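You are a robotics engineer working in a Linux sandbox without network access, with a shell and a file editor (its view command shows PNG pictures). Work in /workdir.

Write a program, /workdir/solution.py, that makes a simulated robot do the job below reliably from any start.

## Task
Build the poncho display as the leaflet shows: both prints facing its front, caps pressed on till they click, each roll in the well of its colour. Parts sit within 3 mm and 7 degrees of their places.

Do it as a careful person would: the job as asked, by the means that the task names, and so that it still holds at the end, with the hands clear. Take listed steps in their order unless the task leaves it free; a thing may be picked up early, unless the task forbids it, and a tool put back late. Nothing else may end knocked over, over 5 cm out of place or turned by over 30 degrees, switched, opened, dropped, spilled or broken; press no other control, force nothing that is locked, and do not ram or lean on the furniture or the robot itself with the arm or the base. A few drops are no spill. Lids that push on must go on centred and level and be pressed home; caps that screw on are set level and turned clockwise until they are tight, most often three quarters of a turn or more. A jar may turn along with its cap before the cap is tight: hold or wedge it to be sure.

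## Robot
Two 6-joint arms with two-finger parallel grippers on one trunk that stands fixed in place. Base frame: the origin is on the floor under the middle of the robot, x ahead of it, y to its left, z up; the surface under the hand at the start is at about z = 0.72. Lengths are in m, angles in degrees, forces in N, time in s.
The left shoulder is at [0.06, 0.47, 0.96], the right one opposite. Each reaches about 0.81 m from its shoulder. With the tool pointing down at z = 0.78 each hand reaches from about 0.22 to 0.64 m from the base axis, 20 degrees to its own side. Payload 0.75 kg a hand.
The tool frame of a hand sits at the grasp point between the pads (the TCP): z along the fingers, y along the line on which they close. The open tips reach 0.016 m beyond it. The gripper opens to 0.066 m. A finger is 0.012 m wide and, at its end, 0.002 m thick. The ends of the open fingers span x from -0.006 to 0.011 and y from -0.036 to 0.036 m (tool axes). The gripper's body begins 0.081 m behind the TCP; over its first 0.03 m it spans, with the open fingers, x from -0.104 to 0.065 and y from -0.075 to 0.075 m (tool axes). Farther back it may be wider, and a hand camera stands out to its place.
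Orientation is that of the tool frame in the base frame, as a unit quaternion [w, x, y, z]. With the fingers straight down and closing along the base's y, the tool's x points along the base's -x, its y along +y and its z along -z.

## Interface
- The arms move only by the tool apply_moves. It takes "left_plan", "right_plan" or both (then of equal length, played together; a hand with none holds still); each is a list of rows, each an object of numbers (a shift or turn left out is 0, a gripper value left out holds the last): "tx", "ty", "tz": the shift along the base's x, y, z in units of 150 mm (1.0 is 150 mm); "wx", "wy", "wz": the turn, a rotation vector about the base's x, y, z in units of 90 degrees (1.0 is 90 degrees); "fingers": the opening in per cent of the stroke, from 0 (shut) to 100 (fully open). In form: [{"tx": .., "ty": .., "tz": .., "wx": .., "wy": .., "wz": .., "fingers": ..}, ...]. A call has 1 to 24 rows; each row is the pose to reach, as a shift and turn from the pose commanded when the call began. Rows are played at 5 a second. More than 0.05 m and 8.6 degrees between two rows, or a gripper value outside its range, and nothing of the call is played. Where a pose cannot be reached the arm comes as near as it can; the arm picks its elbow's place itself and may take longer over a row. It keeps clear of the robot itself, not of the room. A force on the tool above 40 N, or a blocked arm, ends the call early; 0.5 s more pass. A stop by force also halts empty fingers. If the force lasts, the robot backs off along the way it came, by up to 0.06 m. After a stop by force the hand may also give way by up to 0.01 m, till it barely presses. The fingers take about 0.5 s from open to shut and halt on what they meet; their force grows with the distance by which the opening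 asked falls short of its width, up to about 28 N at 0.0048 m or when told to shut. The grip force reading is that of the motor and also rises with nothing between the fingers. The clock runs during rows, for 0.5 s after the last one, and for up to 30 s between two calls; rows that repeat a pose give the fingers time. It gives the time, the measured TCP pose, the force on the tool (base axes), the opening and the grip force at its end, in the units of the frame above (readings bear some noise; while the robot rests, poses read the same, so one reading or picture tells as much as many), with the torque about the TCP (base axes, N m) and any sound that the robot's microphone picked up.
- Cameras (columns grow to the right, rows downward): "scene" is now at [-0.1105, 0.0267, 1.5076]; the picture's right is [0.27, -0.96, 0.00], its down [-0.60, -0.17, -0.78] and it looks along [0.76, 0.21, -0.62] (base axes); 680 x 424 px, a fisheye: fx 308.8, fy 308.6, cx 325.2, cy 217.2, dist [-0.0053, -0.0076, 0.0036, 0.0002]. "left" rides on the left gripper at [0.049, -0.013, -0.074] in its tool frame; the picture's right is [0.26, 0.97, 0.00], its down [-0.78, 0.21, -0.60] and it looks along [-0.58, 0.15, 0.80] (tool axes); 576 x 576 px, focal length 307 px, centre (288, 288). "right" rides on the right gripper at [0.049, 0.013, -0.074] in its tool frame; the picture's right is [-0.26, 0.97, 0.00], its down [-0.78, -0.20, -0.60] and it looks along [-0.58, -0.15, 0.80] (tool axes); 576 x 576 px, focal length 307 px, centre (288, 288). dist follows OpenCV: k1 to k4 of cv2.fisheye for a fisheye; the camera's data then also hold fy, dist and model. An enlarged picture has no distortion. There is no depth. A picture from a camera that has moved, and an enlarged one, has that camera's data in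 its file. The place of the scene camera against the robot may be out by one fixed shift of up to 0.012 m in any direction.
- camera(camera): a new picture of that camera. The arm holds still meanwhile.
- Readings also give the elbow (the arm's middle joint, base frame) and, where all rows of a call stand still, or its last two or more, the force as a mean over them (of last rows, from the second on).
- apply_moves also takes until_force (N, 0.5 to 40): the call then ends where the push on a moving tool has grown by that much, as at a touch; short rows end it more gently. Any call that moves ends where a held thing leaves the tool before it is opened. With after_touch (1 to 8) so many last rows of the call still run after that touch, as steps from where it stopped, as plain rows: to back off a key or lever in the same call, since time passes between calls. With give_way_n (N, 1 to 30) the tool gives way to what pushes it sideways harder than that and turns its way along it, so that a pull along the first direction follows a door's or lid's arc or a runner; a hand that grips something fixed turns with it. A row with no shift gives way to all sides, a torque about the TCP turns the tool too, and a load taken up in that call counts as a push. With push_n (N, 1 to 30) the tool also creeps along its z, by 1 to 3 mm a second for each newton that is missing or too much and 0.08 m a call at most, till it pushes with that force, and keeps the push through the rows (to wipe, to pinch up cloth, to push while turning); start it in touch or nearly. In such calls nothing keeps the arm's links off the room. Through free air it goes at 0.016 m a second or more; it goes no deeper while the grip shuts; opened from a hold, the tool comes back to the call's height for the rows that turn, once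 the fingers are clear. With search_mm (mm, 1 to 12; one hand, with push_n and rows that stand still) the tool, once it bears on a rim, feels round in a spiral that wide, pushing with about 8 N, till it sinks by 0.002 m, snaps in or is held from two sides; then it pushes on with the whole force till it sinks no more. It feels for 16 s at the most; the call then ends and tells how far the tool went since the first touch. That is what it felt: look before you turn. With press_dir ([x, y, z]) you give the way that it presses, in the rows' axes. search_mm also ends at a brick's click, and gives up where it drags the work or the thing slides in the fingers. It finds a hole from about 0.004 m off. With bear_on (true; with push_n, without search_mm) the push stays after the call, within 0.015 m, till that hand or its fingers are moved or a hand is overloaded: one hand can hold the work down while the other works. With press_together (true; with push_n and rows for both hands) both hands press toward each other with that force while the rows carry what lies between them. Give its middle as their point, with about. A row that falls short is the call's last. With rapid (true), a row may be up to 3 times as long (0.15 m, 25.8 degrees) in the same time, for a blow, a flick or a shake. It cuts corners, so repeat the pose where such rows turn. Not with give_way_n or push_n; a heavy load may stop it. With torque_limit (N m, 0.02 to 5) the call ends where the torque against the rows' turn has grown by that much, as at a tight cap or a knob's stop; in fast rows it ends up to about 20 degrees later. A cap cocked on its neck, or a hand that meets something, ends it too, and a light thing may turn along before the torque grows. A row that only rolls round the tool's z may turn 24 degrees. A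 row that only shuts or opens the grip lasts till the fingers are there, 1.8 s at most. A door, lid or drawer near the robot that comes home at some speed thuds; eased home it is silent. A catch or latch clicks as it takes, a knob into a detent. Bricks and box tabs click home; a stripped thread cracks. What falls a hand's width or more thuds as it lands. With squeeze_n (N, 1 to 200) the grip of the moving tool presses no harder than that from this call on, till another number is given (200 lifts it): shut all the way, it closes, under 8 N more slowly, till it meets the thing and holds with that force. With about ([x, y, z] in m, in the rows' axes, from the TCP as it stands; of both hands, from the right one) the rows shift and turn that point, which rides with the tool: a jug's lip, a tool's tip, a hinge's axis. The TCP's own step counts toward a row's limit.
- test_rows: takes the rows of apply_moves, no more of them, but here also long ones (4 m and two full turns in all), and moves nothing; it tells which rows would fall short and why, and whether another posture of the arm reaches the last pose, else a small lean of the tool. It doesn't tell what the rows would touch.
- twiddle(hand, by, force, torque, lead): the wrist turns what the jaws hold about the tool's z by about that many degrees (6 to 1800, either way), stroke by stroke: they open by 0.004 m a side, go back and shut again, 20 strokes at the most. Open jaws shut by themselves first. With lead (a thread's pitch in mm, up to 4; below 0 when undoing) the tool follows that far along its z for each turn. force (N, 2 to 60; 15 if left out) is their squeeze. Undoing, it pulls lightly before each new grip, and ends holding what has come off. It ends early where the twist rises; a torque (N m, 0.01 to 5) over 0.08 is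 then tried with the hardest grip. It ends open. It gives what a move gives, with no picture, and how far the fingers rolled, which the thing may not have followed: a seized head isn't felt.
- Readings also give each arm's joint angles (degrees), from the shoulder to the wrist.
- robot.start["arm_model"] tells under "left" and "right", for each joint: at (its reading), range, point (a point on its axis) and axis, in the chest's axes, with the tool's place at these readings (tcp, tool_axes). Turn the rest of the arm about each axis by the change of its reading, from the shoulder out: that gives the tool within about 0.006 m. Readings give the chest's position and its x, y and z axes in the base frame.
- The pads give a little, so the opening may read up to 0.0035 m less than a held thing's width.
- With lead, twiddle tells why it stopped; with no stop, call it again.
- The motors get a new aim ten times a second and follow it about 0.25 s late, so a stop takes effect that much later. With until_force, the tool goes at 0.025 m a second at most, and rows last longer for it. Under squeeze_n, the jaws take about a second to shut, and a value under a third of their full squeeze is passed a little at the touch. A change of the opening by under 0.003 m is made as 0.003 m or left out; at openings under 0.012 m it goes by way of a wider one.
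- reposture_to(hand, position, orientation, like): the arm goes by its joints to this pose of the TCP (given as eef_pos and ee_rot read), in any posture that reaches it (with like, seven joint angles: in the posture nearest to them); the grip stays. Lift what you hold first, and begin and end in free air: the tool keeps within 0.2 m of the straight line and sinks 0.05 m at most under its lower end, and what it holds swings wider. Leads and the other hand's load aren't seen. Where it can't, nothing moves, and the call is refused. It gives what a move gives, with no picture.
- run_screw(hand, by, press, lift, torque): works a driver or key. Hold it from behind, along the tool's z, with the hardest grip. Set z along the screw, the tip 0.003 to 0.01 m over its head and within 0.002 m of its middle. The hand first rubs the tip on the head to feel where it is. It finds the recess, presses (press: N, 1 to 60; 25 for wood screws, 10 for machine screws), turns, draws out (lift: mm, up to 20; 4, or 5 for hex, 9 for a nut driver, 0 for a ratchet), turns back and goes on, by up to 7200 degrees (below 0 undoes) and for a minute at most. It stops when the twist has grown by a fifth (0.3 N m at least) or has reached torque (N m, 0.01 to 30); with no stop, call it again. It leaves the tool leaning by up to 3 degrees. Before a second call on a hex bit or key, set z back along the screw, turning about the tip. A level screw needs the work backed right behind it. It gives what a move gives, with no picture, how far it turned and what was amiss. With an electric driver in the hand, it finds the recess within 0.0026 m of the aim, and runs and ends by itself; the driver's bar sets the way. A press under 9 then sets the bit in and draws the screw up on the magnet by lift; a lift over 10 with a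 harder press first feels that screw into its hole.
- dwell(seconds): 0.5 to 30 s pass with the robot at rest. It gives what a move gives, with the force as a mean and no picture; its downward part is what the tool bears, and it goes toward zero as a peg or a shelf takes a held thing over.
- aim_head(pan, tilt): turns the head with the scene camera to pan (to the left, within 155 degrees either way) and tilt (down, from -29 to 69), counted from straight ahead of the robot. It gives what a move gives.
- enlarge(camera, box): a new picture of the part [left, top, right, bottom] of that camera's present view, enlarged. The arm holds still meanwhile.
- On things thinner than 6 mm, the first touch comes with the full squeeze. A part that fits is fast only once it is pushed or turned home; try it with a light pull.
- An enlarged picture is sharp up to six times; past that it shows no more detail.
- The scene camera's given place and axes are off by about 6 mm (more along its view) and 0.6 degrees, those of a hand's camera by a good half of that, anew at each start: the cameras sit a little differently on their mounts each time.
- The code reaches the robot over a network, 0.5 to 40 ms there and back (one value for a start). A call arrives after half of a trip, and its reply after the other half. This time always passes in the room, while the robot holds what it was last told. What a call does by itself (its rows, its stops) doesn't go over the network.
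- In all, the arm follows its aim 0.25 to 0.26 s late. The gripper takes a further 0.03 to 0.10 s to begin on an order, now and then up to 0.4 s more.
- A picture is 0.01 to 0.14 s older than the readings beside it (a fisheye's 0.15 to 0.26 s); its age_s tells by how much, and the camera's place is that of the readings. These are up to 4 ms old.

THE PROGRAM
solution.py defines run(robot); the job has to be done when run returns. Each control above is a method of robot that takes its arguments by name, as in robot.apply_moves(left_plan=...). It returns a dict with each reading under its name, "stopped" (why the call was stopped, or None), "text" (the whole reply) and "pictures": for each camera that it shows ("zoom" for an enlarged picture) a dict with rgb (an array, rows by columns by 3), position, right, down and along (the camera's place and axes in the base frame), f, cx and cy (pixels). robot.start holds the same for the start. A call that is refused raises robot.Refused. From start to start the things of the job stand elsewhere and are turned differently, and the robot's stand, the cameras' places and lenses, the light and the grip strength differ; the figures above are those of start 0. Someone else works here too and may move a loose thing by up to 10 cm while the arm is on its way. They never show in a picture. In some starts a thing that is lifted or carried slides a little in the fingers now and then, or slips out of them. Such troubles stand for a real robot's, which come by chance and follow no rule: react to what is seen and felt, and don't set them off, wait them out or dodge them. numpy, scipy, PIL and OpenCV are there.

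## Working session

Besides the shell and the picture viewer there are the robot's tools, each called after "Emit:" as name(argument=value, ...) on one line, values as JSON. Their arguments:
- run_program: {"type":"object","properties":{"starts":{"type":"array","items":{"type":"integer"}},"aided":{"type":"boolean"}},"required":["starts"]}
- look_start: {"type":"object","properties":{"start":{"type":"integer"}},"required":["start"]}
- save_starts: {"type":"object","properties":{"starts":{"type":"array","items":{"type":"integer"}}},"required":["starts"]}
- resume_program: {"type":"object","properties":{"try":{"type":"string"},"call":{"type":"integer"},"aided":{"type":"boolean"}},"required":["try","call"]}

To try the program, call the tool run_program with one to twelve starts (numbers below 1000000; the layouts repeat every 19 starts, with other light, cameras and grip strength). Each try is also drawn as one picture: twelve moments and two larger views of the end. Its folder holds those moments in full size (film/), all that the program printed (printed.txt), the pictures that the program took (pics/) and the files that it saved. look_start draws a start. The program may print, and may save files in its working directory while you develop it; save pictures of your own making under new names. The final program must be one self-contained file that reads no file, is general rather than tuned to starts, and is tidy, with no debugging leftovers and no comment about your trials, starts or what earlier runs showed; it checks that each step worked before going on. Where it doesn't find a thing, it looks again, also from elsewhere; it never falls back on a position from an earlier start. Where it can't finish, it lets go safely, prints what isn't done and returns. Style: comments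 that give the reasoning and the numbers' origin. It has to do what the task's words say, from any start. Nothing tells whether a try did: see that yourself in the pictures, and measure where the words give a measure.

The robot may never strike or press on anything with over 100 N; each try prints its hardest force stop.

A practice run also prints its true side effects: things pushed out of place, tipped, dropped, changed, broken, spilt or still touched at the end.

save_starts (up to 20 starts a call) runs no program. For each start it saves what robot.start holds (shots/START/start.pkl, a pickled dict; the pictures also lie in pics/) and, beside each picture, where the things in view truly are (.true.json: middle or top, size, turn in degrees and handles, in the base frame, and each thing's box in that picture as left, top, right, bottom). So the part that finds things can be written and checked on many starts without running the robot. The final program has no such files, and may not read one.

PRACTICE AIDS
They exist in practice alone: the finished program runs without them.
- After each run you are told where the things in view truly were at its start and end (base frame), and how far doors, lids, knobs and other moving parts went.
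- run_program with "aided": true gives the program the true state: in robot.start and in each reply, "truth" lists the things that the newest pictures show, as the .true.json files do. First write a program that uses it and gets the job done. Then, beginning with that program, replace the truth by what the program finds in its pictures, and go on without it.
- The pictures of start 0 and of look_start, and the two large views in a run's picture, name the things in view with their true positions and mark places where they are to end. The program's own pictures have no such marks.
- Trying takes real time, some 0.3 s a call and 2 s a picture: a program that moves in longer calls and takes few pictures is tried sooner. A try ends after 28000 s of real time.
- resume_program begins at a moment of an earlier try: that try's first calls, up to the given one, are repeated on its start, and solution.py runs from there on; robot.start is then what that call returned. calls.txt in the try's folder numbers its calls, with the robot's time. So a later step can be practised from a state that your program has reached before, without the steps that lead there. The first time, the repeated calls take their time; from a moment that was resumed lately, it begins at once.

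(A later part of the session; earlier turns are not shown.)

```bash
cd /workdir; cat src/g_plan.py
```

```text
# -------------------------------------------------------------------------------- planning

BACK = 0.05     # from this far back along the fingers a part is looked at and approached
FAR = 0.03      # gaps beyond this do not matter
AWKWARD = 25    # a carry that costs so much leaves the hand under 2 mm of room, or nearly at full stretch
# All that the gripper's body passes through as it approaches; the fingers taper, and need no more room.
SWEPT = [Solid.around(np.vstack([solid.corners, solid.corners - (0, 0, BACK)])) for solid in HOUSING]


def depths(planes, points):
    """For each of a stack of convex bodies, how far outside it the nearest of some points lies."""
    heights = planes.transpose(1, 0, 2).astype(np.float32) @ np.c_[points, np.ones(len(points))].T.astype(np.float32)
    return heights.max(0).min(1)


def gaps(frames, pieces, obstacles):
    """The least gap between solids that ride on each of some frames and (solid, bonus) obstacles.

    Two convex bodies are nearest at an edge of the one or at a corner of the other. Near edges
    the gap comes out a little too small."""
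    result, back = np.full(len(frames), FAR), inverse(frames)
    boxes = np.array([(solid.corners.min(0) - FAR, solid.corners.max(0) + FAR) for solid, _ in obstacles])
    for piece in pieces if len(boxes) else []:
        corners = carry(frames, piece.corners)
        meets = ((corners.min(1) < boxes[:, 1:]) & (corners.max(1) > boxes[:, :1])).all(-1)
        for (solid, bonus), near in itertools.compress(zip(obstacles, meets), meets.any(1)):
            near = np.flatnonzero(near & (result > -0.004))
            for some in np.array_split(near, len(near) // 300 + 1):
                gap = np.minimum(depths(solid.planes @ frames[some], piece.wire),
                                 depths(piece.planes @ back[some], solid.corners))
                result[some] = np.minimum(result[some], gap + bonus)
    return result


def arm_gaps(hand, joints, opening, obstacles, load=(), housing=HOUSING):
    frames = links(hand, joints)
    return np.min([gaps(frames[3], [FORE_SOLID], obstacles), gaps(frames[5], [*housing, *load], obstacles)]
                  + [gaps(frames[5] @ side @ shift(y=opening / 2), [FINGER], obstacles)
                     for side in (np.eye(4), MIRROR)], 0)


def beyond(value, limit, scale):
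    return np.maximum((value - limit) / scale, 0) ** 2


def strain(joints, span):
    """How ill a posture serves: stretched, near a joint's stop, or with a straight wrist."""
    slack = np.minimum(joints - LOWEST, HIGHEST - joints)
    bend, slack = joints[..., 4], np.minimum(np.delete(slack, 4, -1).min(-1), HIGHEST[4] - joints[..., 4])
    cost = (beyond(span, 0.54, 0.03) + beyond(-bend, -35 * DEG, 12 * DEG)
            + beyond(-slack, -22 * DEG, 12 * DEG) + beyond(-slack, -7 * DEG, 1 * DEG))
    return np.where((span < 0.594) & (bend > 14 * DEG) & (slack > 3 * DEG), cost, np.inf)


def tightness(gap):
    """The hand is true to about 3 mm, so a smaller gap is only taken where there is no other way."""
    return np.where(gap > 0, beyond(-gap, -0.014, 0.005) + beyond(-gap, -0.004, 0.0007), np.inf)


def post_grips():
    # Low grips give the foot less lever against the fingers, and more room to slide. On a post
    # that lies flat the fingertips stay clear of the board only if they stop 11 mm short.
    return [(shift(z=height) @ attitude(heading, lean, rolled) @ shift(z=-short),
             8 * (height - 0.05) + beyond(height, 0.13, 0.01) + 0.2 * rolled + 200 * short)
            for height in (0.05, 0.07, 0.09, 0.11, 0.13, 0.145) for heading in (0, 90, 180, 270)
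            for lean, short in ((25, 0), (37, 0), (49, 0), (60, 0), (72, 0), (49, 0.0145), (60, 0.0125), (74, 0.011))
            for rolled in (False, True)]


def roll_grips():
    # A low grip keeps a roll that slides down by 3 cm; the highest is partly on the rounded top.
    # Short ones reach behind the sign, or take a lying roll.
    return [(shift(z=height) @ attitude(0, lean, rolled) @ shift(z=-short), cost + 0.2 * rolled + 200 * short)
            for height, cost in ((0.055, 0), (0.064, 0.4), (0.075, 2), (0.087, 4)) for rolled in (False, True)
            for lean, short in [(each, 0) for each in (0, 12, 22, 31, 40, 49, 58, 67, 76)]
            + [(22, 0.006), (35, 0.006), (52, 0.005), (70, 0.004)]]


def cap_grips():
    # The last 16 mm of the pads lie on the cap's short wall, the fingertips 2.5 mm over its foot.
    return [(shift(z=0.0025 + 0.008 * np.cos(lean * DEG) + 0.0085 * np.sin(lean * DEG))
             @ attitude(0, lean, rolled) @ shift(-0.0025, 0, 0.008 - TIP), (lean / 25) ** 2 + 0.2 * rolled)
            for lean in (0, 10, 20, 30, 40, 50) for rolled in (False, True)]


def plate_grips(height, places):
    # Off its middle a plate's weight twists it in the fingers.
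    return [(shift(x, 0, height) @ attitude(heading, lean), (x / 0.06) ** 2 + (lean / 70) ** 2)
            for x in places for heading in (0, 180) for lean in np.arange(-66, 67, 11)]


def crossways(shape, heights, leans, headings=(0,)):
    # Across a lying part, anywhere along it, with the fingertips 3 mm over the floor. Where something
    # is close by on one side, the jaws stand off to the other. They hold less well than the usual grips.
    reaches = (shape.width / 2 - 0.003 - 0.0085 * np.abs(np.cos(np.radians(leans)))) / np.sin(np.radians(leans))
    return [(shift(z=height) @ attitude(heading, lean, rolled) @ shift(-0.0025, aside, min(reach, 0.011) - TIP),
             6 + 400 * abs(aside) + 40 * abs(height - np.mean(heights)))
            for height in heights for heading in headings for lean, reach in zip(leans, reaches)
            for rolled in (False, True) for aside in (0, *both(0.006))]


def usable(shape, grips):
    """The grips (tool poses in the part's frame) that keep the gripper's body off the part."""
    tools, costs = (np.array(column) for column in zip(*grips))
    clear = gaps(tools, HOUSING, [(solid, 0) for solid in shape.solids]) > 0.008
    return tools[clear], costs[clear]


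GRIPS = {shape: usable(shape, grips) for shape, grips in (
    (POST, post_grips()), (ROLL, roll_grips()), (CAP, cap_grips()),
    (SIGN, plate_grips(0.120, np.linspace(-0.09, 0.09, 9))), (STRIP, plate_grips(0.033, np.linspace(-0.08, 0.08, 7))))}
FALLEN_GRIPS = {shape: usable(shape, grips) for shape, grips in (
    (POST, post_grips() + crossways(POST, np.linspace(0.02, 0.14, 7), (62, 90, 118), (0, 90, 180, 270))),
    (ROLL, roll_grips() + crossways(ROLL, np.linspace(0.012, 0.08, 5), (55, 90, 125))),
    (CAP, cap_grips() + crossways(CAP, [0.007], (60, 75, 90, 120))))}
# Here both shoulders are 0.6 m away, which leaves a hand free to lean any way it has to.
HANDY = np.array([0.43, 0.0])


def remoteness(place):
    """The cost of a place of the plinth, on the scale of strain()."""
    return np.sum(((place[:2, 3] - HANDY) / (0.05, 0.07)) ** 2)


def open_way(hand, ends, room):
    """A joint path between two postures, by way of raised and drawn-in ones; room(joints) gives gaps."""
    nodes = [*ends, PARKED]
    for tool in tool_at(hand, ends):
        inward = unit((shoulder(hand) - tool[:3, 3]) * (1, 1, 0))
        moves = [rise * np.array([0, 0, 1]) + pull * inward for rise in (0.04, 0.1, 0.17, 0.25) for pull in (0, 0.07, 0.16)]
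        joints, span = joints_for(hand, shift(*np.transpose(moves)) @ tool)
        nodes += list(joints[np.isfinite(strain(joints, span))])
    for end in ends:
        nodes += [np.r_[end[0], np.radians([lift, 105]), wrist]
                  for lift in (-30, -10) for wrist in (end[3:], ends.mean(0)[3:], (0, 95 * DEG, end[5]))]
    nodes = np.array(nodes)
    rooms = room(nodes)
    # The arm strays up to a centimetre from its path; its ends may lie closer than that.
    for margin in (0.022, 0.014, 0.008):
        points, checked = nodes[(rooms >= margin) | (np.arange(len(nodes)) < 2)], set()
        lengths = np.abs((points[:, None] - points) * (2, 2, 1.5, 1, 1, 0.8)).max(-1) + 0.15
        while True:
            distances, previous = dijkstra(lengths, indices=1, return_predecessors=True)
            if np.isinf(distances[0]):
                break
            chain = [0]
            while chain[-1] != 1:
                chain.append(previous[chain[-1]])
            unchecked = [pair for pair in itertools.pairwise(chain) if pair not in checked]
            if not unchecked:
                return points[chain[1:]]
            a, b = unchecked[0]
            samples = resampled(hand, points[[a, b]], lambda total: np.linspace(0, total, int(3 * total) + 3))
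            tools = tool_at(hand, samples)[:, :3, 3]
            need = np.min([np.full(len(samples), margin)] + [
                gap - 0.002 + 0.15 * np.linalg.norm(tools - tool[:3, 3], axis=1)
                for gap, tool in zip(rooms[:2], tool_at(hand, ends))], 0)
            if (room(samples) >= need).all():
                checked.add((a, b))
            else:
                lengths[a, b] = lengths[b, a] = 0
    raise Trouble(f'the {hand} arm has no free way')


def climb(hand, start, room):
    """A joint path up out of a tight place, a centimetre at a time, each step to where there is the most room."""
    moves = shift(*lattice((0, -0.006, 0.006), (0, -0.006, 0.006), [0.01]).T)[:, None]
    turns = twist(np.c_[np.zeros((7, 3)), np.vstack([np.zeros(3), np.eye(3), -np.eye(3)]) * 2 * DEG])
    path, rooms = [start], list(room(start[None]))
    while rooms[-1] < 0.022 and len(path) < 25:
        steps, span = joints_for(hand, (moves @ tool_at(hand, path[-1]) @ turns).reshape(-1, 4, 4))
        gap = room(steps)
        merit = gap - 0.001 * strain(steps, span) - 0.01 * np.abs(steps - path[-1]).max(1)
        if np.isinf(merit.max()) or gap[merit.argmax()] < min(rooms[0] - 0.002, 0.004):
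            break
        path.append(steps[merit.argmax()])
        rooms.append(gap[merit.argmax()])


@dataclass
class Berth:
    """Where a part is taken from or left: poses of which any will do, each with a cost."""
    seats: np.ndarray
    clear: float                    # the height of the part's origin at which it is free
    costs: np.ndarray = 0.0
    kind: str = 'home'              # or 'rest', where it waits for a grip, or 'shift', to slide the grip

    def __post_init__(self):
        self.costs = self.costs + np.zeros(len(self.seats))

    def lifted(self):
        return shift(z=np.maximum(self.clear - self.seats[:, 2, 3], 0)) @ self.seats


@dataclass
class Leg:
    """One carry: which arm takes a part by which grip, and where to."""
    cost: float
    arm: Arm = None
    grip: np.ndarray = None
    berth: Berth = None
    last_arm: Arm = None            # the one that brings it to its goal in the end
    next_grip: np.ndarray = None


class Planner:
    def __init__(self, scene):
        self.scene = scene
        self.tried = []             # arm, part and grip of each attempt to take something

    def things(self, but=None):
        """All that stands up from the table, as (solid, bonus) pairs; a bonus is added to the gap."""
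        scene, board = self.scene, self.scene.deck()
        middle = shift(*board[:3, 3]) @ turn_z(wrapped(yaw_of(board) - 90, 180))
        # The leaflet leans backward on the table behind the board.
        leaflet = Solid.around([(x, y, z) for x, z in ((0.215, 0), (0.26, 0.27), (0.5, 0.27), (0.5, 0))
                                for y in both(0.3)]).at(middle)
        return [(solid, 0.003 * (part is scene.plinth)) for part in scene.parts if part.known and part is not but
                for solid in part.solids()] + [(solid, 0) for solid in TRUNK + scene.fixtures() + [leaflet]]

    def obstacles(self, arm=None, but=None):
        """Also the floors, and what is in one arm's way of the other."""
        floors = [block(both(1), both(1), (0.5, TABLE_TOP)), BOARD.solids[0].at(self.scene.deck())]
        # Heights are known so well that a floor may be passed closely: its gap counts 9 mm more,
        # but never more than fourfold, which keeps a real gap.
        result = [(floor, 0.009) for floor in floors] + [(Solid(f.corners, 4 * f.planes), 0) for f in floors]
        others = [solid for other in self.scene.arms if arm and other is not arm for solid in other.solids()]
        return result + self.things(but) + [(solid, 0) for solid in others]

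    def costs(self, arm, part, berth, grips):
        """For each seat and grip, the cost of standing there, backing off and lifting the part."""
        seated = berth.seats[:, None] @ grips
        stages = np.stack([seated, seated @ shift(z=-BACK), berth.lifted()[:, None] @ grips])
        joints, span = joints_for(arm.hand, stages)
        cost = strain(joints, span).max(0)
        cost[(np.abs(joints[1:] - joints[0]) > 50 * DEG).any((0, -1))] = np.inf
        obstacles, gap = self.obstacles(but=part), np.full(cost.shape, FAR)
        opening = part.shape.opening - part.shape.cramped * (berth.kind == 'home')
        for stage, housing in ((joints[0], SWEPT), (joints[2], HOUSING)):
            open_ = np.isfinite(cost) & (gap > 0)
            if open_.any():
                gap[open_] = np.minimum(gap[open_], arm_gaps(arm.hand, stage[open_], opening, obstacles, (), housing))
        return cost + tightness(gap) + berth.costs[:, None]

    def spots(self, part, turns, count=5):
        """Free places on the board for a part that has one of these turns, the handiest for both arms first."""
        board, seats = self.scene.deck(), on_floor(part.shape, turns)
        places = carry(board, lattice(np.arange(-0.39, 0.391, 0.015), np.arange(-0.15, 0.151, 0.015), [0]))
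        places = shift(*places[np.argsort(np.hypot(places[:, 0] - 0.06, np.abs(places[:, 1]) + 0.47))].T)
        things, solids, taken, found = self.things(but=part), part.shape.solids, [], []
        for place in places[gaps(places @ seats[0], solids, things) > 0.018]:
            if len(found) < count and all(apart(place, other)[0] > 0.05 for other in taken):
                free = (place @ seats)[gaps(place @ seats, solids, things) > 0.017]
                taken.append(place)
                found.append(Berth(free, free[0, 2, 3] + 0.025, kind='rest'))
        return found

    def rests(self, part):
        """Where a part can wait for another grip. A well keeps a post from falling over."""
        if part.shape is POST:
            top = self.scene.plinth.world()
            return [Berth(top @ shift(*well) @ ALL_ROUND, top[2, 3] + 0.015, kind='rest') for well in WELLS[1:5]]
        return self.spots(part, ALL_ROUND)

    def beds(self, part):
        """Where a post, a roll or a cap can lie, any way round."""
        tips = turn_y(ON_CONE if part.shape is CAP else 90) @ turn_z(np.arange(0, 360, 90 if part.shape is POST else 360))
        return self.spots(part, (turn_z(90) @ ALL_ROUND[:, None] @ tips).reshape(-1, 4, 4))

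    def shifts(self, part):
        """Where a plate can stand on its edge, loose between the jaws, while the hand moves along it."""
        board = self.scene.deck()
        places = shift(*carry(board, lattice(np.arange(-0.36, 0.361, 0.06), np.arange(-0.15, 0.151, 0.05), [0])).T)
        seats = (places[:, None] @ turn_z(np.arange(0, 360, 30))).reshape(-1, 4, 4)
        feet = carry(inverse(board) @ seats, part.shape.solids[0].corners)
        seats = seats[(np.abs(feet[..., :2]) < (0.41, 0.16)).all((1, 2))]
        seats = seats[gaps(seats, part.shape.solids, self.things(but=part)) > 0.015]
        return [Berth(seats[::len(seats) // 60 + 1], BOARD_TOP + 0.03, kind='shift')] if len(seats) else []

    def origin(self, part, least=0.03):
        """The berth that a part lies in now; it is lifted until it is clear of all around it."""
        frame, lifts = part.world(), np.arange(least, 0.2, 0.005)
        clear = gaps(shift(z=lifts) @ frame, part.shape.solids, self.obstacles(but=part)) > 0.011
        return Berth(frame @ part.shape.spins, frame[2, 3] + lifts[clear.argmax()], kind='rest')

    def plinth_places(self):
        """Places, square with the board, to which the plinth can be slid; the handiest first."""
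        scene, now, board = self.scene, self.scene.plinth.world(), self.scene.deck()
        upright = shift(z=now[2, 3] - BOARD_TOP) @ turn_z(180 * round((yaw_of(now) - yaw_of(board)) / 180))
        offsets = lattice(np.arange(-0.15, 0.151, 0.005), np.arange(-0.095, 0.096, 0.005), [0])
        places, given = board @ shift(*offsets.T) @ upright, []
        loose = [solid for part in scene.parts[1:] if part.known and part.parent is None for solid in part.solids()]
        obstacles = [(solid, 0) for solid in loose + scene.fixtures()]
        margin = min(gaps(now[None], PLINTH.solids, obstacles)[0], 0.006) - 0.002
        for place in sorted(places[gaps(places, PLINTH.solids, obstacles) > 0.013], key=remoteness):
            if (all(apart(place, other)[0] > 0.012 for other in given)
                    and gaps(between(now, place, np.linspace(0, 1, 12)), PLINTH.solids, obstacles).min() > margin):
                given.append(place)
                yield place

    def hook(self, arm, well, goal, shared):
        """The cost and the turn of the tool with which shut fingers best follow a well to the goal."""
        plinth, leans = self.scene.plinth, np.array(list(itertools.product(range(0, 360, 15), (10, 22, 34, 44), (0, 1))))
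        # The pads' middle crosses the rim in the well's middle, with the tips 13 mm below it.
        hooks = attitude(*leans.T) @ shift(-0.0025, 0, 0.013 / np.cos(leans[:, 1] * DEG) - TIP)
        # Where both hands pull, each keeps to its own half of the plinth.
        other_half = [block((0, -3 * well[0, 3]), both(0.3), (0, 0.4))] * shared
        worst, frames = np.zeros(len(hooks)), between(plinth.world(), goal, np.linspace(0, 1, 5))
        with self.scene.belief.supposing():
            for plinth.local in frames:
                obstacles = self.obstacles(but=plinth) + [(solid.at(plinth.local), 0.006) for solid in other_half]
                tools = shift(*(plinth.local @ well)[:3, 3]) @ hooks
                joints, span = joints_for(arm.hand, np.stack([tools, tools @ shift(z=-BACK)]))
                cost = strain(joints, span).max(0)
                open_ = np.isfinite(cost + worst)
                if open_.any():
                    cost[open_] += tightness(arm_gaps(arm.hand, joints[0, open_], 0, obstacles, (), SWEPT))
                worst = np.maximum(worst, cost)
        costs = worst + (leans[:, 1] / 30) ** 2 + 0.2 * leans[:, 2]
        return costs.min(), hooks[costs.argmin()]

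    def hooks(self, goal):
        """How far toward a goal the plinth can be drawn in one go, and the well and hook of each hand."""
        (left, right), now = self.scene.arms, self.scene.plinth.world()
        wells = sorted((shift(x, y) for x, y, _ in WELLS), key=lambda well: -(now @ well)[1, 3])

        def best(choices, end, shared):
            hooks = [(*self.hook(arm, wells[k], end, shared), arm, wells[k]) for arm, k in choices]
            cost, hook, arm, well = hooks[np.argmin([each[0] + rank for rank, each in enumerate(hooks)])]
            return {arm: (well, hook)} if cost < 12 else {}

        for end in (goal, between(now, goal, 0.5)):
            hooks = best([(left, 0), (left, 1)], end, True) | best([(right, 5), (right, 4)], end, True)
            if len(hooks) == 2:
                return end, hooks
        # One hand alone cannot steer it, so it only brings it 5 cm toward the other's reach.
        end = between(now, goal, min(1, 0.05 / apart(now, goal)[0]))
        hooks = best([(right, 2), (left, 3), (right, 3), (left, 2)], end, False)
        if not hooks:
            raise Trouble('no hand reaches the plinth')
        return end, hooks

    def takes(self, part, holder):
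        """For each arm that can take a part: the grips, their costs, and each as spun round a round part."""
        if holder:
            grip = inverse(part.local)[None]
            return [(holder, grip, np.zeros(1), grip)]
        fallen = tilt_of(part.world()) > 45 and part.shape in FALLEN_GRIPS
        (grips, liking), origin, takes = (FALLEN_GRIPS if fallen else GRIPS)[part.shape], self.origin(part), []
        for arm in self.scene.arms:
            # A part that is still to be taken was not served well by a grip of that height and lean.
            alike = [np.abs(grips[:, 2] - grip[2]).max(1) < 1e-6 for *who, grip in self.tried if who == [arm, part]]
            table = self.costs(arm, part, origin, grips) + liking + 3 * sum(alike)
            good = np.isfinite(table.min(0))
            if good.any():
                takes.append((arm, grips[good], table.min(0)[good], (part.shape.spins[table.argmin(0)] @ grips)[good]))
        return takes

    def direct(self, part, takes, goal):
        """The best way to bring a part to its goal with one grip."""
        best = Leg(np.inf)
        for arm, firsts, cost, spun in takes:
            cost = cost + self.costs(arm, part, goal, firsts).min(0)
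            if cost.min() < best.cost:
                best = Leg(cost.min(), arm, spun[cost.argmin()], goal, arm)
        return best

    def leg(self, part, goal, holder=None):
        """The first carry of the best way to bring a part to its goal."""
        takes = self.takes(part, holder)
        best = self.direct(part, takes, goal)
        if part.shape in PLATES:
            return self.by_way_of(self.shifts(part), part, takes, goal, best)
        rests = self.rests(part)
        best = self.by_way_of(rests, part, takes, goal, best)
        # A part that has fallen in an awkward place is first laid in a better one.
        for aim in [goal, *rests[:1]]:
            if best.cost > AWKWARD and takes and tilt_of(part.world()) > 45:
                best = self.by_way_of(self.beds(part), part, takes, aim, best)
        return best

    def by_way_of(self, berths, part, takes, goal, best):
        """The best first carry, where a part may also get a second grip in one of some berths."""
        # A second grip takes time and is a risk of its own: it has to save this much strain.
        extra, leaves = 4.0, []
        grips, liking = (FALLEN_GRIPS if berths and tilt_of(berths[0].seats[0]) > 45 else GRIPS)[part.shape]
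        for arm in self.scene.arms:
            cost = self.costs(arm, part, goal, grips).min(0) + liking
            if extra + cost.min() < best.cost:
                leaves.append((arm, grips[np.isfinite(cost)], cost[np.isfinite(cost)]))
        for berth in berths if leaves and takes else []:
            onward = [(other, seconds, self.costs(other, part, berth, seconds) + cost) for other, seconds, cost in leaves]
            for arm, firsts, cost, spun in takes:
                there = self.costs(arm, part, berth, firsts) + cost
                for other, seconds, table in onward:
                    if berth.kind == 'shift':
                        total = there[:, :, None] + table[:, None] + self.slide_costs(arm, other, berth, firsts, seconds)
                        seat, first, second = np.unravel_index(total.argmin(), total.shape)
                        total = total[seat, first, second]
                    else:
                        # A round part that stands can be left from one side and taken from any other.
                        any_side = part.shape.outline and tilt_of(berth.seats[0]) < 45
                        total = there.min(1) + (table.min() if any_side else table.min(1))
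                        seat = total.argmin()
                        total, first, second = total[seat], there[seat].argmin(), table[seat].argmin()
                    if total + extra < best.cost:
                        stop = Berth(berth.seats[seat] @ part.shape.spins, berth.clear, kind=berth.kind)
                        best = Leg(total + extra, arm, spun[first], stop, other, seconds[second])
        return best

    @staticmethod
    def slide_costs(arm, other, berth, firsts, seconds):
        """A grip slides along a plate only if it stays the same hand's and the wrist need not flip."""
        before, after = (joints_for(arm.hand, berth.seats[:, None] @ grips)[0] for grips in (firsts, seconds))
        same_side = (arm is other) & (firsts[:, None, 1, 1] * seconds[:, 1, 1] > 0)
        travel = np.abs(before[:, :, None] - after[:, None]).max(-1)
        return np.where(same_side & (travel < 120 * DEG), travel, np.inf)

    def neighbour(self, part):
        """The loose roll nearest to a part, if any: being tall, it is the likeliest to be in a hand's way."""
        rolls = [roll for roll in self.scene.rolls if roll.known and roll.parent is None and roll is not part]
        return min(rolls, key=lambda roll: np.linalg.norm(part.corners() - roll.world()[:3, 3], axis=1).min(),
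                   default=None)

    def cost_without(self, roll, part, goal, stands=None):
        """Of bringing a part to its goal, were a roll gone or standing elsewhere."""
        with self.scene.belief.supposing():
            if roll:
                roll.known, roll.local = stands is not None, stands
            return self.leg(part, goal).cost

    def clearing(self, part, goal):
        """A roll and a place to stand it aside, such that a part is no longer awkward to bring; or None."""
        roll = self.neighbour(part)
        if roll and self.cost_without(roll, part, goal) < AWKWARD:
            takes = self.takes(roll, None)
            totals = [(cost + self.cost_without(roll, part, goal, berth.seats[0]), berth)
                      for berth in self.spots(roll, ALL_ROUND, count=20)
                      if (cost := self.direct(roll, takes, berth).cost) < AWKWARD / 2]
            total, berth = min(totals, key=lambda entry: entry[0], default=(np.inf, None))
            if total < AWKWARD + 5:
                return roll, berth
        return None

    def route(self, arm, goal, opening, part=None):
        """The way to a goal posture, as joint paths with their speeds."""
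        load = [solid.at(part.local) for solid in part.shape.solids] if part else []
        room = partial(arm_gaps, arm.hand, opening=opening, obstacles=self.obstacles(arm, part), load=load)
        ends = np.array([arm.joints.true(), goal])
        with suppress(Trouble):
            return [(open_way(arm.hand, ends, room), 1.0)]
        up, down = (climb(arm.hand, end, room) for end in ends)
        ways = (up[1:], 0.3), (open_way(arm.hand, np.array([up[-1], down[-1]]), room), 1.0), (down[-2::-1], 0.3)
        return [(path, speed) for path, speed in ways if len(path)]
```

```bash
cd /workdir; cat src/h_handling.py
```

```text
# -------------------------------------------------------------------------------- handling

# In the tool's frame: the jaws centre and align a part, but not along their pads, where it may
# also creep later on, or slide so far that only a search finds it again.
GRIPPED = spread((2.5, 0.8, 2.5), (1.2, 3, 1.2))
CREPT = 0.1 * GRIPPED
SLID = spread((3, 0.3, 3), (0.4, 3, 0.4))
# In the base's axes: since it was last seen a part may have been nudged over the board, or have
# wobbled in its hole. A floor fixes the height of a part that has just been let go, and a hole
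# all but that, as the part may have stopped short of its seat.
NUDGED = spread((2, 2, 0), (0, 0, 1.5))
WOBBLED = spread(0.2, 0.5)
SET_DOWN = spread((1.5, 1.5, 0.4), (0.7, 0.7, 2.5))
IN_HOLE = spread((0.7, 0.7, 3), 1.2)
NEARBY = lattice(both(0.02), both(0.02), both(0.012))


def holds(arm, part):
    """Whether shut jaws still hold a part; a round one is narrower once it has slid toward the tips."""
    return arm.width > min(0.5 * part.shape.width, part.shape.width - 0.004)


def seen_from(local, doubt):
    """A covariance given in the tool's frame, in that of a held part."""
    into = adjoint(inverse(local))
    return into @ doubt @ into.T


class Handler:
    """Finds the parts, learns the arms' errors, and takes, carries and leaves parts."""

    def __init__(self, robot):
        self.scene = Scene(robot)
        self.planner = Planner(self.scene)

    def held_by(self, arm):
        return next((part for part in self.scene.parts if part.parent is arm.tool), None)

    def holder(self, part):
        return next((arm for arm in self.scene.arms if part.parent is arm.tool), None)

    def travel(self, arm, joints, opening=None, alone=True):
        """Takes an arm through free air, as a rule with the other one out of the way."""
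        for other in self.scene.arms:
            if other is not arm and alone:
                self.park(other)
        if opening is not None:
            # The jaws change as the arm sets off, so it first has to leave a place that is too tight for that.
            here, obstacles = arm.joints.true()[None], self.planner.obstacles(arm)
            new, old = (arm_gaps(arm.hand, here, width, obstacles)[0] for width in (opening, arm.width))
            if new < min(old, 0.012) - 0.002:
                self.park(arm)
        for path, speed in self.planner.route(arm, joints, arm.width if opening is None else opening, self.held_by(arm)):
            arm.follow(path, speed, opening)

    def park(self, arm):
        if np.abs(arm.joints.true() - PARKED).max() > 8 * DEG:
            self.travel(arm, PARKED, alone=False)

    # Keeping track of the parts

    def survey(self):
        """Finds the board, and the parts in their stands."""
        scene = self.scene
        for arm in scene.arms:
            arm.reset(PARKED)
        for leeway, pan in enumerate((0, 10, -10)):
            scene.aim_head(pan)
            if scene.find(scene.board, scene.overview(TABLE, leeway=leeway), ways_to_stand(BOARD), STANDING,
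                          lambda points: np.hypot(points[:, 0] - 0.45, points[:, 1]) < 0.25):
                break
        else:
            raise Trouble('the board is not in view')
        # The fewer parts are left, the less a colour has to tell them apart.
        for leeway in (0, 0.7, 2):
            missing = [part for part in scene.parts if not part.known]
            wide = missing and scene.overview(scene.board.corners(), leeway=leeway)
            for part in missing:
                scene.find(part, wide, ways_to_stand(part.shape), STANDING, scene.over(scene.board, 0.01))
        board = inverse(scene.deck())
        scene.stands = [solid.at(board @ part.world()) for part in scene.parts if part.known
                        for solid in part.shape.stand]

    def views_of(self, arm, places):
        """Close views of some places, from a hand and from the head."""
        points = (places[:, None] + NEARBY).reshape(-1, 3)
        return [self.scene.view(points, arm), self.scene.view(points)]

    def sight(self, part, views=None, doubt=NUDGED):
        """Measures a part that stands free; gives the evidence that it is still there."""
        views = views or [self.scene.view((part.corners()[:, None] + NEARBY).reshape(-1, 3))]
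        return self.scene.confirm(views, part, [(AS_IT_IS, in_axes_of(part.world(), k * doubt)) for k in (1, 16)])

    def check(self, part, views=None, doubt=NUDGED):
        if self.sight(part, views, doubt) < 0:
            part.lose()
            raise Trouble(f'the {part.name} is not where it should be')

    def audit(self):
        """Looks over all loose things, which someone may have moved, and searches for lost ones."""
        scene = self.scene
        things, wide = [scene.board] + scene.parts, scene.view(TABLE)
        for part in things:
            if part.known and part.parent is None:
                found = scene.fit(wide, part)
                # So wide a view shows fewer of a part's edges.
                if tells(found, part) and found.share < 0.8 * part.shape.sure and self.sight(part) < 0:
                    part.lose()
        for part in things:
            if not part.known:
                for arm in scene.arms:
                    self.park(arm)
                # It may only have been hidden, or have been pushed a little.
                part.put(part.world(), in_axes_of(part.world(), NUDGED + WOBBLED))
                if self.sight(part) < 12:
                    scene.find_anyhow(part, scene.overview(TABLE, leeway=0.7))

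    def viewpoints(self, arm, aim):
        """Postures, well clear of everything, in which a hand's camera looks down at a point."""
        turns = np.array([attitude(-SIDE[arm.hand] * heading, lean, rolled) for heading in range(-40, 141, 20)
                          for lean in (-15, 5, 25, 45, 65) for rolled in (False, True)])
        eyes = turns @ arm.eye.local
        # The aim lies a little above the picture's middle, where the fingers don't hide it.
        sights = unit(eyes[:, :3, 2] - 0.25 * eyes[:, :3, 1])
        tools = np.vstack([shift(*(aim - away * sights - eyes[:, :3, 3]).T) @ turns for away in (0.24, 0.31)])
        joints, span = joints_for(arm.hand, tools)
        joints = joints[(strain(joints, span) < 1.5) & (np.tile(sights[:, 2], 2) < -0.55) & (tools[:, 2, 3] > 0.9)]
        # Before it is calibrated, a tool may be 3 cm from where it is believed to be.
        obstacles = [(solid, bonus - 0.02) for solid, bonus in self.planner.obstacles()]
        return joints[arm_gaps(arm.hand, joints, STROKE, obstacles) > 0.009]

    def require(self, part):
        """Where the head has not found a part, the hands look behind whatever may hide it."""
        scene = self.scene
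        for ahead, aside, arm in itertools.product((0.08, -0.12), (0.06, 0.28), scene.arms):
            if not part.known:
                aim = (scene.board.world()[0, 3] + ahead, aside * SIDE[arm.hand], BOARD_TOP + 0.03)
                joints = self.viewpoints(arm, aim)
                if len(joints):
                    self.travel(arm, joints[(tool_at(arm.hand, joints) @ arm.eye.local)[:, 2, 3].argmax()])
                    scene.find_anyhow(part, scene.overview(TABLE, arm, leeway=0.7), arm)
        if not part.known:
            raise Trouble(f'the {part.name} is nowhere to be seen')

    def calibrate(self, arm):
        """Learns an arm's joint offsets from four views of the plinth, in postures far apart."""
        scene, plinth, seen = self.scene, self.scene.plinth, []
        self.require(plinth)
        joints = self.viewpoints(arm, plinth.world()[:3, 3] + (0, 0.05 * SIDE[arm.hand], 0))
        for _ in range(min(7, len(joints))):
            novelty = np.min([np.linalg.norm(np.minimum(np.abs(joints - other), 1.0), axis=1) for other in seen]
                             or [np.zeros(len(joints))], 0)
            best = np.argmax(novelty - 0.25 * np.abs(joints - arm.joints.true()).max(1))
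            self.travel(arm, joints[best])
            # Had the plinth been moved meanwhile, that would pass for an error of the arm.
            view = scene.view(plinth.corners(), arm)
            self.check(plinth, doubt=0.01 * NUDGED)
            if scene.observe(view, plinth) > 0:
                seen.append(joints[best])
            if len(seen) == 4:
                return
            joints = np.delete(joints, best, 0)
        if len(seen) < 3:
            raise Trouble(f'the {arm.hand} camera does not find the plinth')

    def locate(self, targets, views):
        """Measures the plinth, or parts that sit in it; the head decides where close views fail."""
        plinth = self.scene.plinth
        evidence = [self.sight(target, views, 0.05 * NUDGED if target is plinth else WOBBLED) for target in targets]
        if min(evidence, default=1) <= 0:
            self.check(plinth)

    # Holding a part

    def take(self, arm, part, grip):
        """Looks at a part from close by, grips it and lifts it; False if it lies otherwise than planned."""
        shape, planned = part.shape, part.world() @ grip
        self.travel(arm, arm.joints_for(planned @ shift(z=-BACK)), shape.opening)
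        views = self.views_of(arm, part.corners())
        self.check(part, views, NUDGED + WOBBLED)
        self.scene.pick_twin(views, part)
        target, resting = part.world() @ grip, part.world()
        distance, angle = apart(planned, target)
        if distance > 0.008 or angle > 6 * DEG:
            return False
        arm.glide([target @ shift(z=-0.6 * BACK), target])
        self.shut_on(arm, part, resting)
        self.lift(part)
        return True

    def shut_on(self, arm, part, frame):
        """Grips a part, which from then on rides on the tool, centred between the jaws."""
        arm.grip(0)
        # The pads give by up to 3.5 mm.
        if not -0.0035 < arm.width - part.shape.width < 0.003:
            part.lose()
            raise Trouble(f'the jaws shut to {arm.width / MM:.0f} mm on the {part.name}')
        local = inverse(arm.tool.world()) @ frame
        middle = inverse(local)[:3, 3] * ((1, 0, 1) if part.shape in PLATES else (0, 0, 1))
        local = shift(y=-carry(local, middle[None])[0, 1]) @ local
        part.put(arm.tool.world() @ local, seen_from(local, GRIPPED), arm.tool)

    def move_part(self, part, frames, speed=0.3, free=True):
        self.holder(part).glide(frames @ inverse(part.local), speed, free=free)

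    def lift(self, part, least=0.03):
        frame = part.world()
        rise = self.planner.origin(part, least).clear - frame[2, 3]
        self.move_part(part, [shift(z=rise) @ frame], 0.25, free=False)

    def measure(self, part, targets=(), places=(), swing=10):
        """Measures a held part anew, and in the same views what it goes into; gives how far it has slid.

        It may have turned between the pads by up to swing degrees, and half as much again."""
        arm, local = self.holder(part), part.local
        if not holds(arm, part):
            part.lose()
            raise Trouble(f'the {part.name} has left the fingers')
        views = self.views_of(arm, np.vstack([part.corners(), *places]))
        slid = self.scene.slides(views, part, range(-swing, swing + 1, 10))
        guesses = [(AS_IT_IS, seen_from(local, CREPT))] + [(inverse(local) @ each, seen_from(each, SLID)) for each in slid]
        if self.scene.confirm(views, part, guesses, hasty=False) < 0:
            raise Trouble(f'the {part.name} is not in the fingers as it was')
        self.locate(targets, views)
        return np.abs(carry(part.local - local, part.shape.solids[0].corners)).max()

    def present(self, part):
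        """Holds a part that may have slid where the head sees the most of it, and measures it there."""
        scene, arm = self.scene, self.holder(part)
        self.lift(part, least=0.02)
        places = shift(*lattice((0.32, 0.42), np.array([0.05, 0.2]) * SIDE[arm.hand], (0.95, 1.03, 1.1)).T)
        tools = places[:, None] @ ALL_ROUND @ pose(arm.tool.world()[:3, :3], np.zeros(3))
        joints, span = joints_for(arm.hand, tools.reshape(-1, 4, 4))
        load = [solid.at(part.local) for solid in part.shape.solids]
        room = arm_gaps(arm.hand, joints, arm.width, self.planner.obstacles(but=part), load)
        joints, wide, shown = joints[(strain(joints, span) < 3) & (room > 0.025)], scene.view(TABLE), []
        with scene.belief.supposing():
            for arm.joints.reading in joints - arm.joints.offset:
                shown.append(scene.in_sight(wide, part))
        if shown:
            way = np.abs(joints - arm.joints.true()).max(1)
            self.travel(arm, joints[np.argmax(np.divide(shown, max(shown) + 1) - 0.1 * way)])
        try:
            self.measure(part, swing=20)
        except Trouble:
            if not self.holder(part):
                raise
            self.measure(part, swing=180)

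    def carry_to(self, part, berth):
        """Carries a part to above the seat of a berth that suits its grip best; gives that seat or None."""
        arm, grip = self.holder(part), inverse(part.local)
        costs = self.planner.costs(arm, part, berth, grip[None])[:, 0]
        if np.isinf(costs.min(initial=np.inf)):
            return None
        self.travel(arm, arm.joints_for(berth.lifted()[costs.argmin()] @ grip))
        return berth.seats[costs.argmin()]

    def lower(self, part, seat):
        """Stands a held part down on the board or in a well."""
        plinth = self.scene.plinth
        self.measure(part, [plinth] if self.scene.over(plinth, 0)(seat[None, :3, 3]) else [], [seat[:3, 3]])
        self.move_part(part, [shift(z=0.008) @ seat, shift(z=-0.002) @ seat], 0.2, free=False)

    def let_go(self, part, seat, parent=None):
        """Opens the jaws, draws the hand back along the fingers and looks whether the part stays."""
        arm = self.holder(part)
        part.put(seat, in_axes_of(seat, IN_HOLE if parent else SET_DOWN), parent)
        arm.grip(part.shape.opening - part.shape.cramped * bool(parent))
        arm.glide([arm.tool.world() @ shift(z=-BACK)], free=False)
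        views = self.views_of(arm, part.corners())
        self.locate([parent] if parent else [], views)
        self.check(part, views, WOBBLED + 0.1 * NUDGED)
        self.scene.pick_twin(views, part)

    def put_down(self, part):
        """Frees a hand. The part is stood upright, or else laid down, from as low as the hand can get."""
        berths = self.planner.rests(part) + ([] if part.shape in PLATES else self.planner.beds(part))
        for height, berth in itertools.product((0, 0.008, 0.02), berths):
            seats = (shift(z=height) @ berth.seats[:, None] @ part.shape.spins).reshape(-1, 4, 4)
            seat = self.carry_to(part, Berth(seats, berth.clear + height, kind='rest'))
            if seat is not None:
                self.lower(part, seat)
                return self.let_go(part, shift(z=-height) @ seat)
        raise Trouble(f'there is no room to put down the {part.name}')

    def free_hands(self, but=()):
        for part in map(self.held_by, self.scene.arms):
            if part and part not in but:
                self.put_down(part)

    def make_room(self, part, goal):
        """Stands a roll aside that keeps the hands from a part; tells whether there was one."""
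        if clearing := self.planner.clearing(part, goal):
            roll, berth = clearing
            seat = self.bring(roll, berth)
            self.lower(roll, seat)
            self.let_go(roll, seat)
        return bool(clearing)

    def slide_grip(self, part, grip):
        """Moves the jaws along a plate that stands on its edge; ajar, they keep it from falling."""
        arm, frame = self.holder(part), part.world()
        arm.grip(part.shape.width + 0.005)
        arm.glide([frame @ grip], 0.35, free=False)
        self.shut_on(arm, part, frame)
        self.lift(part)

    def bring(self, part, goal):
        """Brings a part to above a goal by as many grips as that takes, and gives the seat to use."""
        self.free_hands(but=[part])
        self.require(part)
        if self.holder(part):
            self.present(part)
        for _ in range(8):
            leg = self.planner.leg(part, goal, self.holder(part))
            if leg.cost > AWKWARD + 5 and not self.holder(part) and self.make_room(part, goal):
                continue
            if np.isinf(leg.cost):
                raise Trouble(f'no hand can bring the {part.name} to its place')
            if not self.holder(part):
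                self.planner.tried.append((leg.arm, part, leg.grip))
                if not self.take(leg.arm, part, leg.grip):
                    continue
                if self.measure(part) > 0.012:
                    self.present(part)
                    continue
            seat = self.carry_to(part, leg.berth)
            if seat is None:
                continue
            if leg.berth is goal:
                return seat
            self.lower(part, seat)
            if leg.berth.kind == 'shift':
                self.slide_grip(part, leg.next_grip)
                self.measure(part)
            else:
                self.let_go(part, seat)
        raise Trouble(f'no grip on the {part.name} serves')

    def back_out(self):
        """After a trouble: lifts what is still held, and draws empty hands out of tight places."""
        for arm in self.scene.arms:
            if part := self.held_by(arm):
                with suppress(Trouble, self.scene.robot.Refused):
                    arm.grip(0)
                if not holds(arm, part):
                    part.lose()
            with suppress(Trouble, self.scene.robot.Refused):
                if self.held_by(arm):
                    self.lift(part, least=0)
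                elif np.abs(arm.joints.true() - PARKED).max() > 8 * DEG:
                    arm.grip(arm.width + 0.012)
                    arm.glide([arm.tool.world() @ shift(z=-0.7 * BACK)], 0.3, free=False)

    # Moving the plinth

    def slide_plinth(self, goal):
        """Draws the plinth over the board with fingertips in its wells; it is too heavy to lift."""
        plinth, (goal, hooks), tools = self.scene.plinth, self.planner.hooks(goal), {}
        for arm, (well, hook) in hooks.items():
            self.travel(arm, arm.joints_for(shift(*(plinth.world() @ well)[:3, 3]) @ hook @ shift(z=-BACK)), 0,
                        alone=not tools)
            around = carry(plinth.world() @ well, lattice(both(0.06), both(0.06), [0]))
            self.locate([plinth], self.views_of(arm, around))
            tools[arm] = shift(*(plinth.world() @ well)[:3, 3]) @ hook
            arm.glide([tools[arm]], 0.3)
        # The fingers have play in the wells, so a first pull ends up to a centimetre short.
        for _ in range(2):
            way = max(apart(plinth.world() @ well, goal @ well)[0] for well, _ in hooks.values())
            if way > 0.008:
                tools = self.pull(tools, {arm: well for arm, (well, _) in hooks.items()}, goal, way)
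        for arm in hooks:
            out = arm.tool.world() @ shift(z=-0.035)
            arm.glide([out, shift(z=0.03) @ out], 0.3, free=False)
        self.check(plinth)

    def pull(self, tools, wells, goal, way):
        """The hands advance by turns, a centimetre at a time, and pull harder while they lag."""
        plinth, forces = self.scene.plinth, dict.fromkeys(wells, np.zeros(3))
        start, share, lags = plinth.world(), 0.0, dict.fromkeys(wells, 0.0)
        for _ in range(int(way / 0.01) + 8):
            share = min(1.0, share + 0.01 / way * (max(lags.values()) < 0.012))
            frame = between(start, goal, share)
            plinth.put(frame, in_axes_of(frame, spread((9, 9, 0.3), (0.2, 0.2, 3.5))))
            aims = {arm: shift(*((frame - start) @ well)[:3, 3]) @ tools[arm] for arm, well in wells.items()}
            for arm in wells:
                lags[arm], forces[arm] = arm.haul(aims[arm], forces[arm])
            if share == 1 and max(lags.values()) < 0.003:
                break
        for arm in wells:
            arm.run([arm.joints.true()] * 2)
        self.check(plinth)
        return {arm: shift(*(arm.tool.world() - aims[arm])[:2, 3]) @ aims[arm] for arm in wells}
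```

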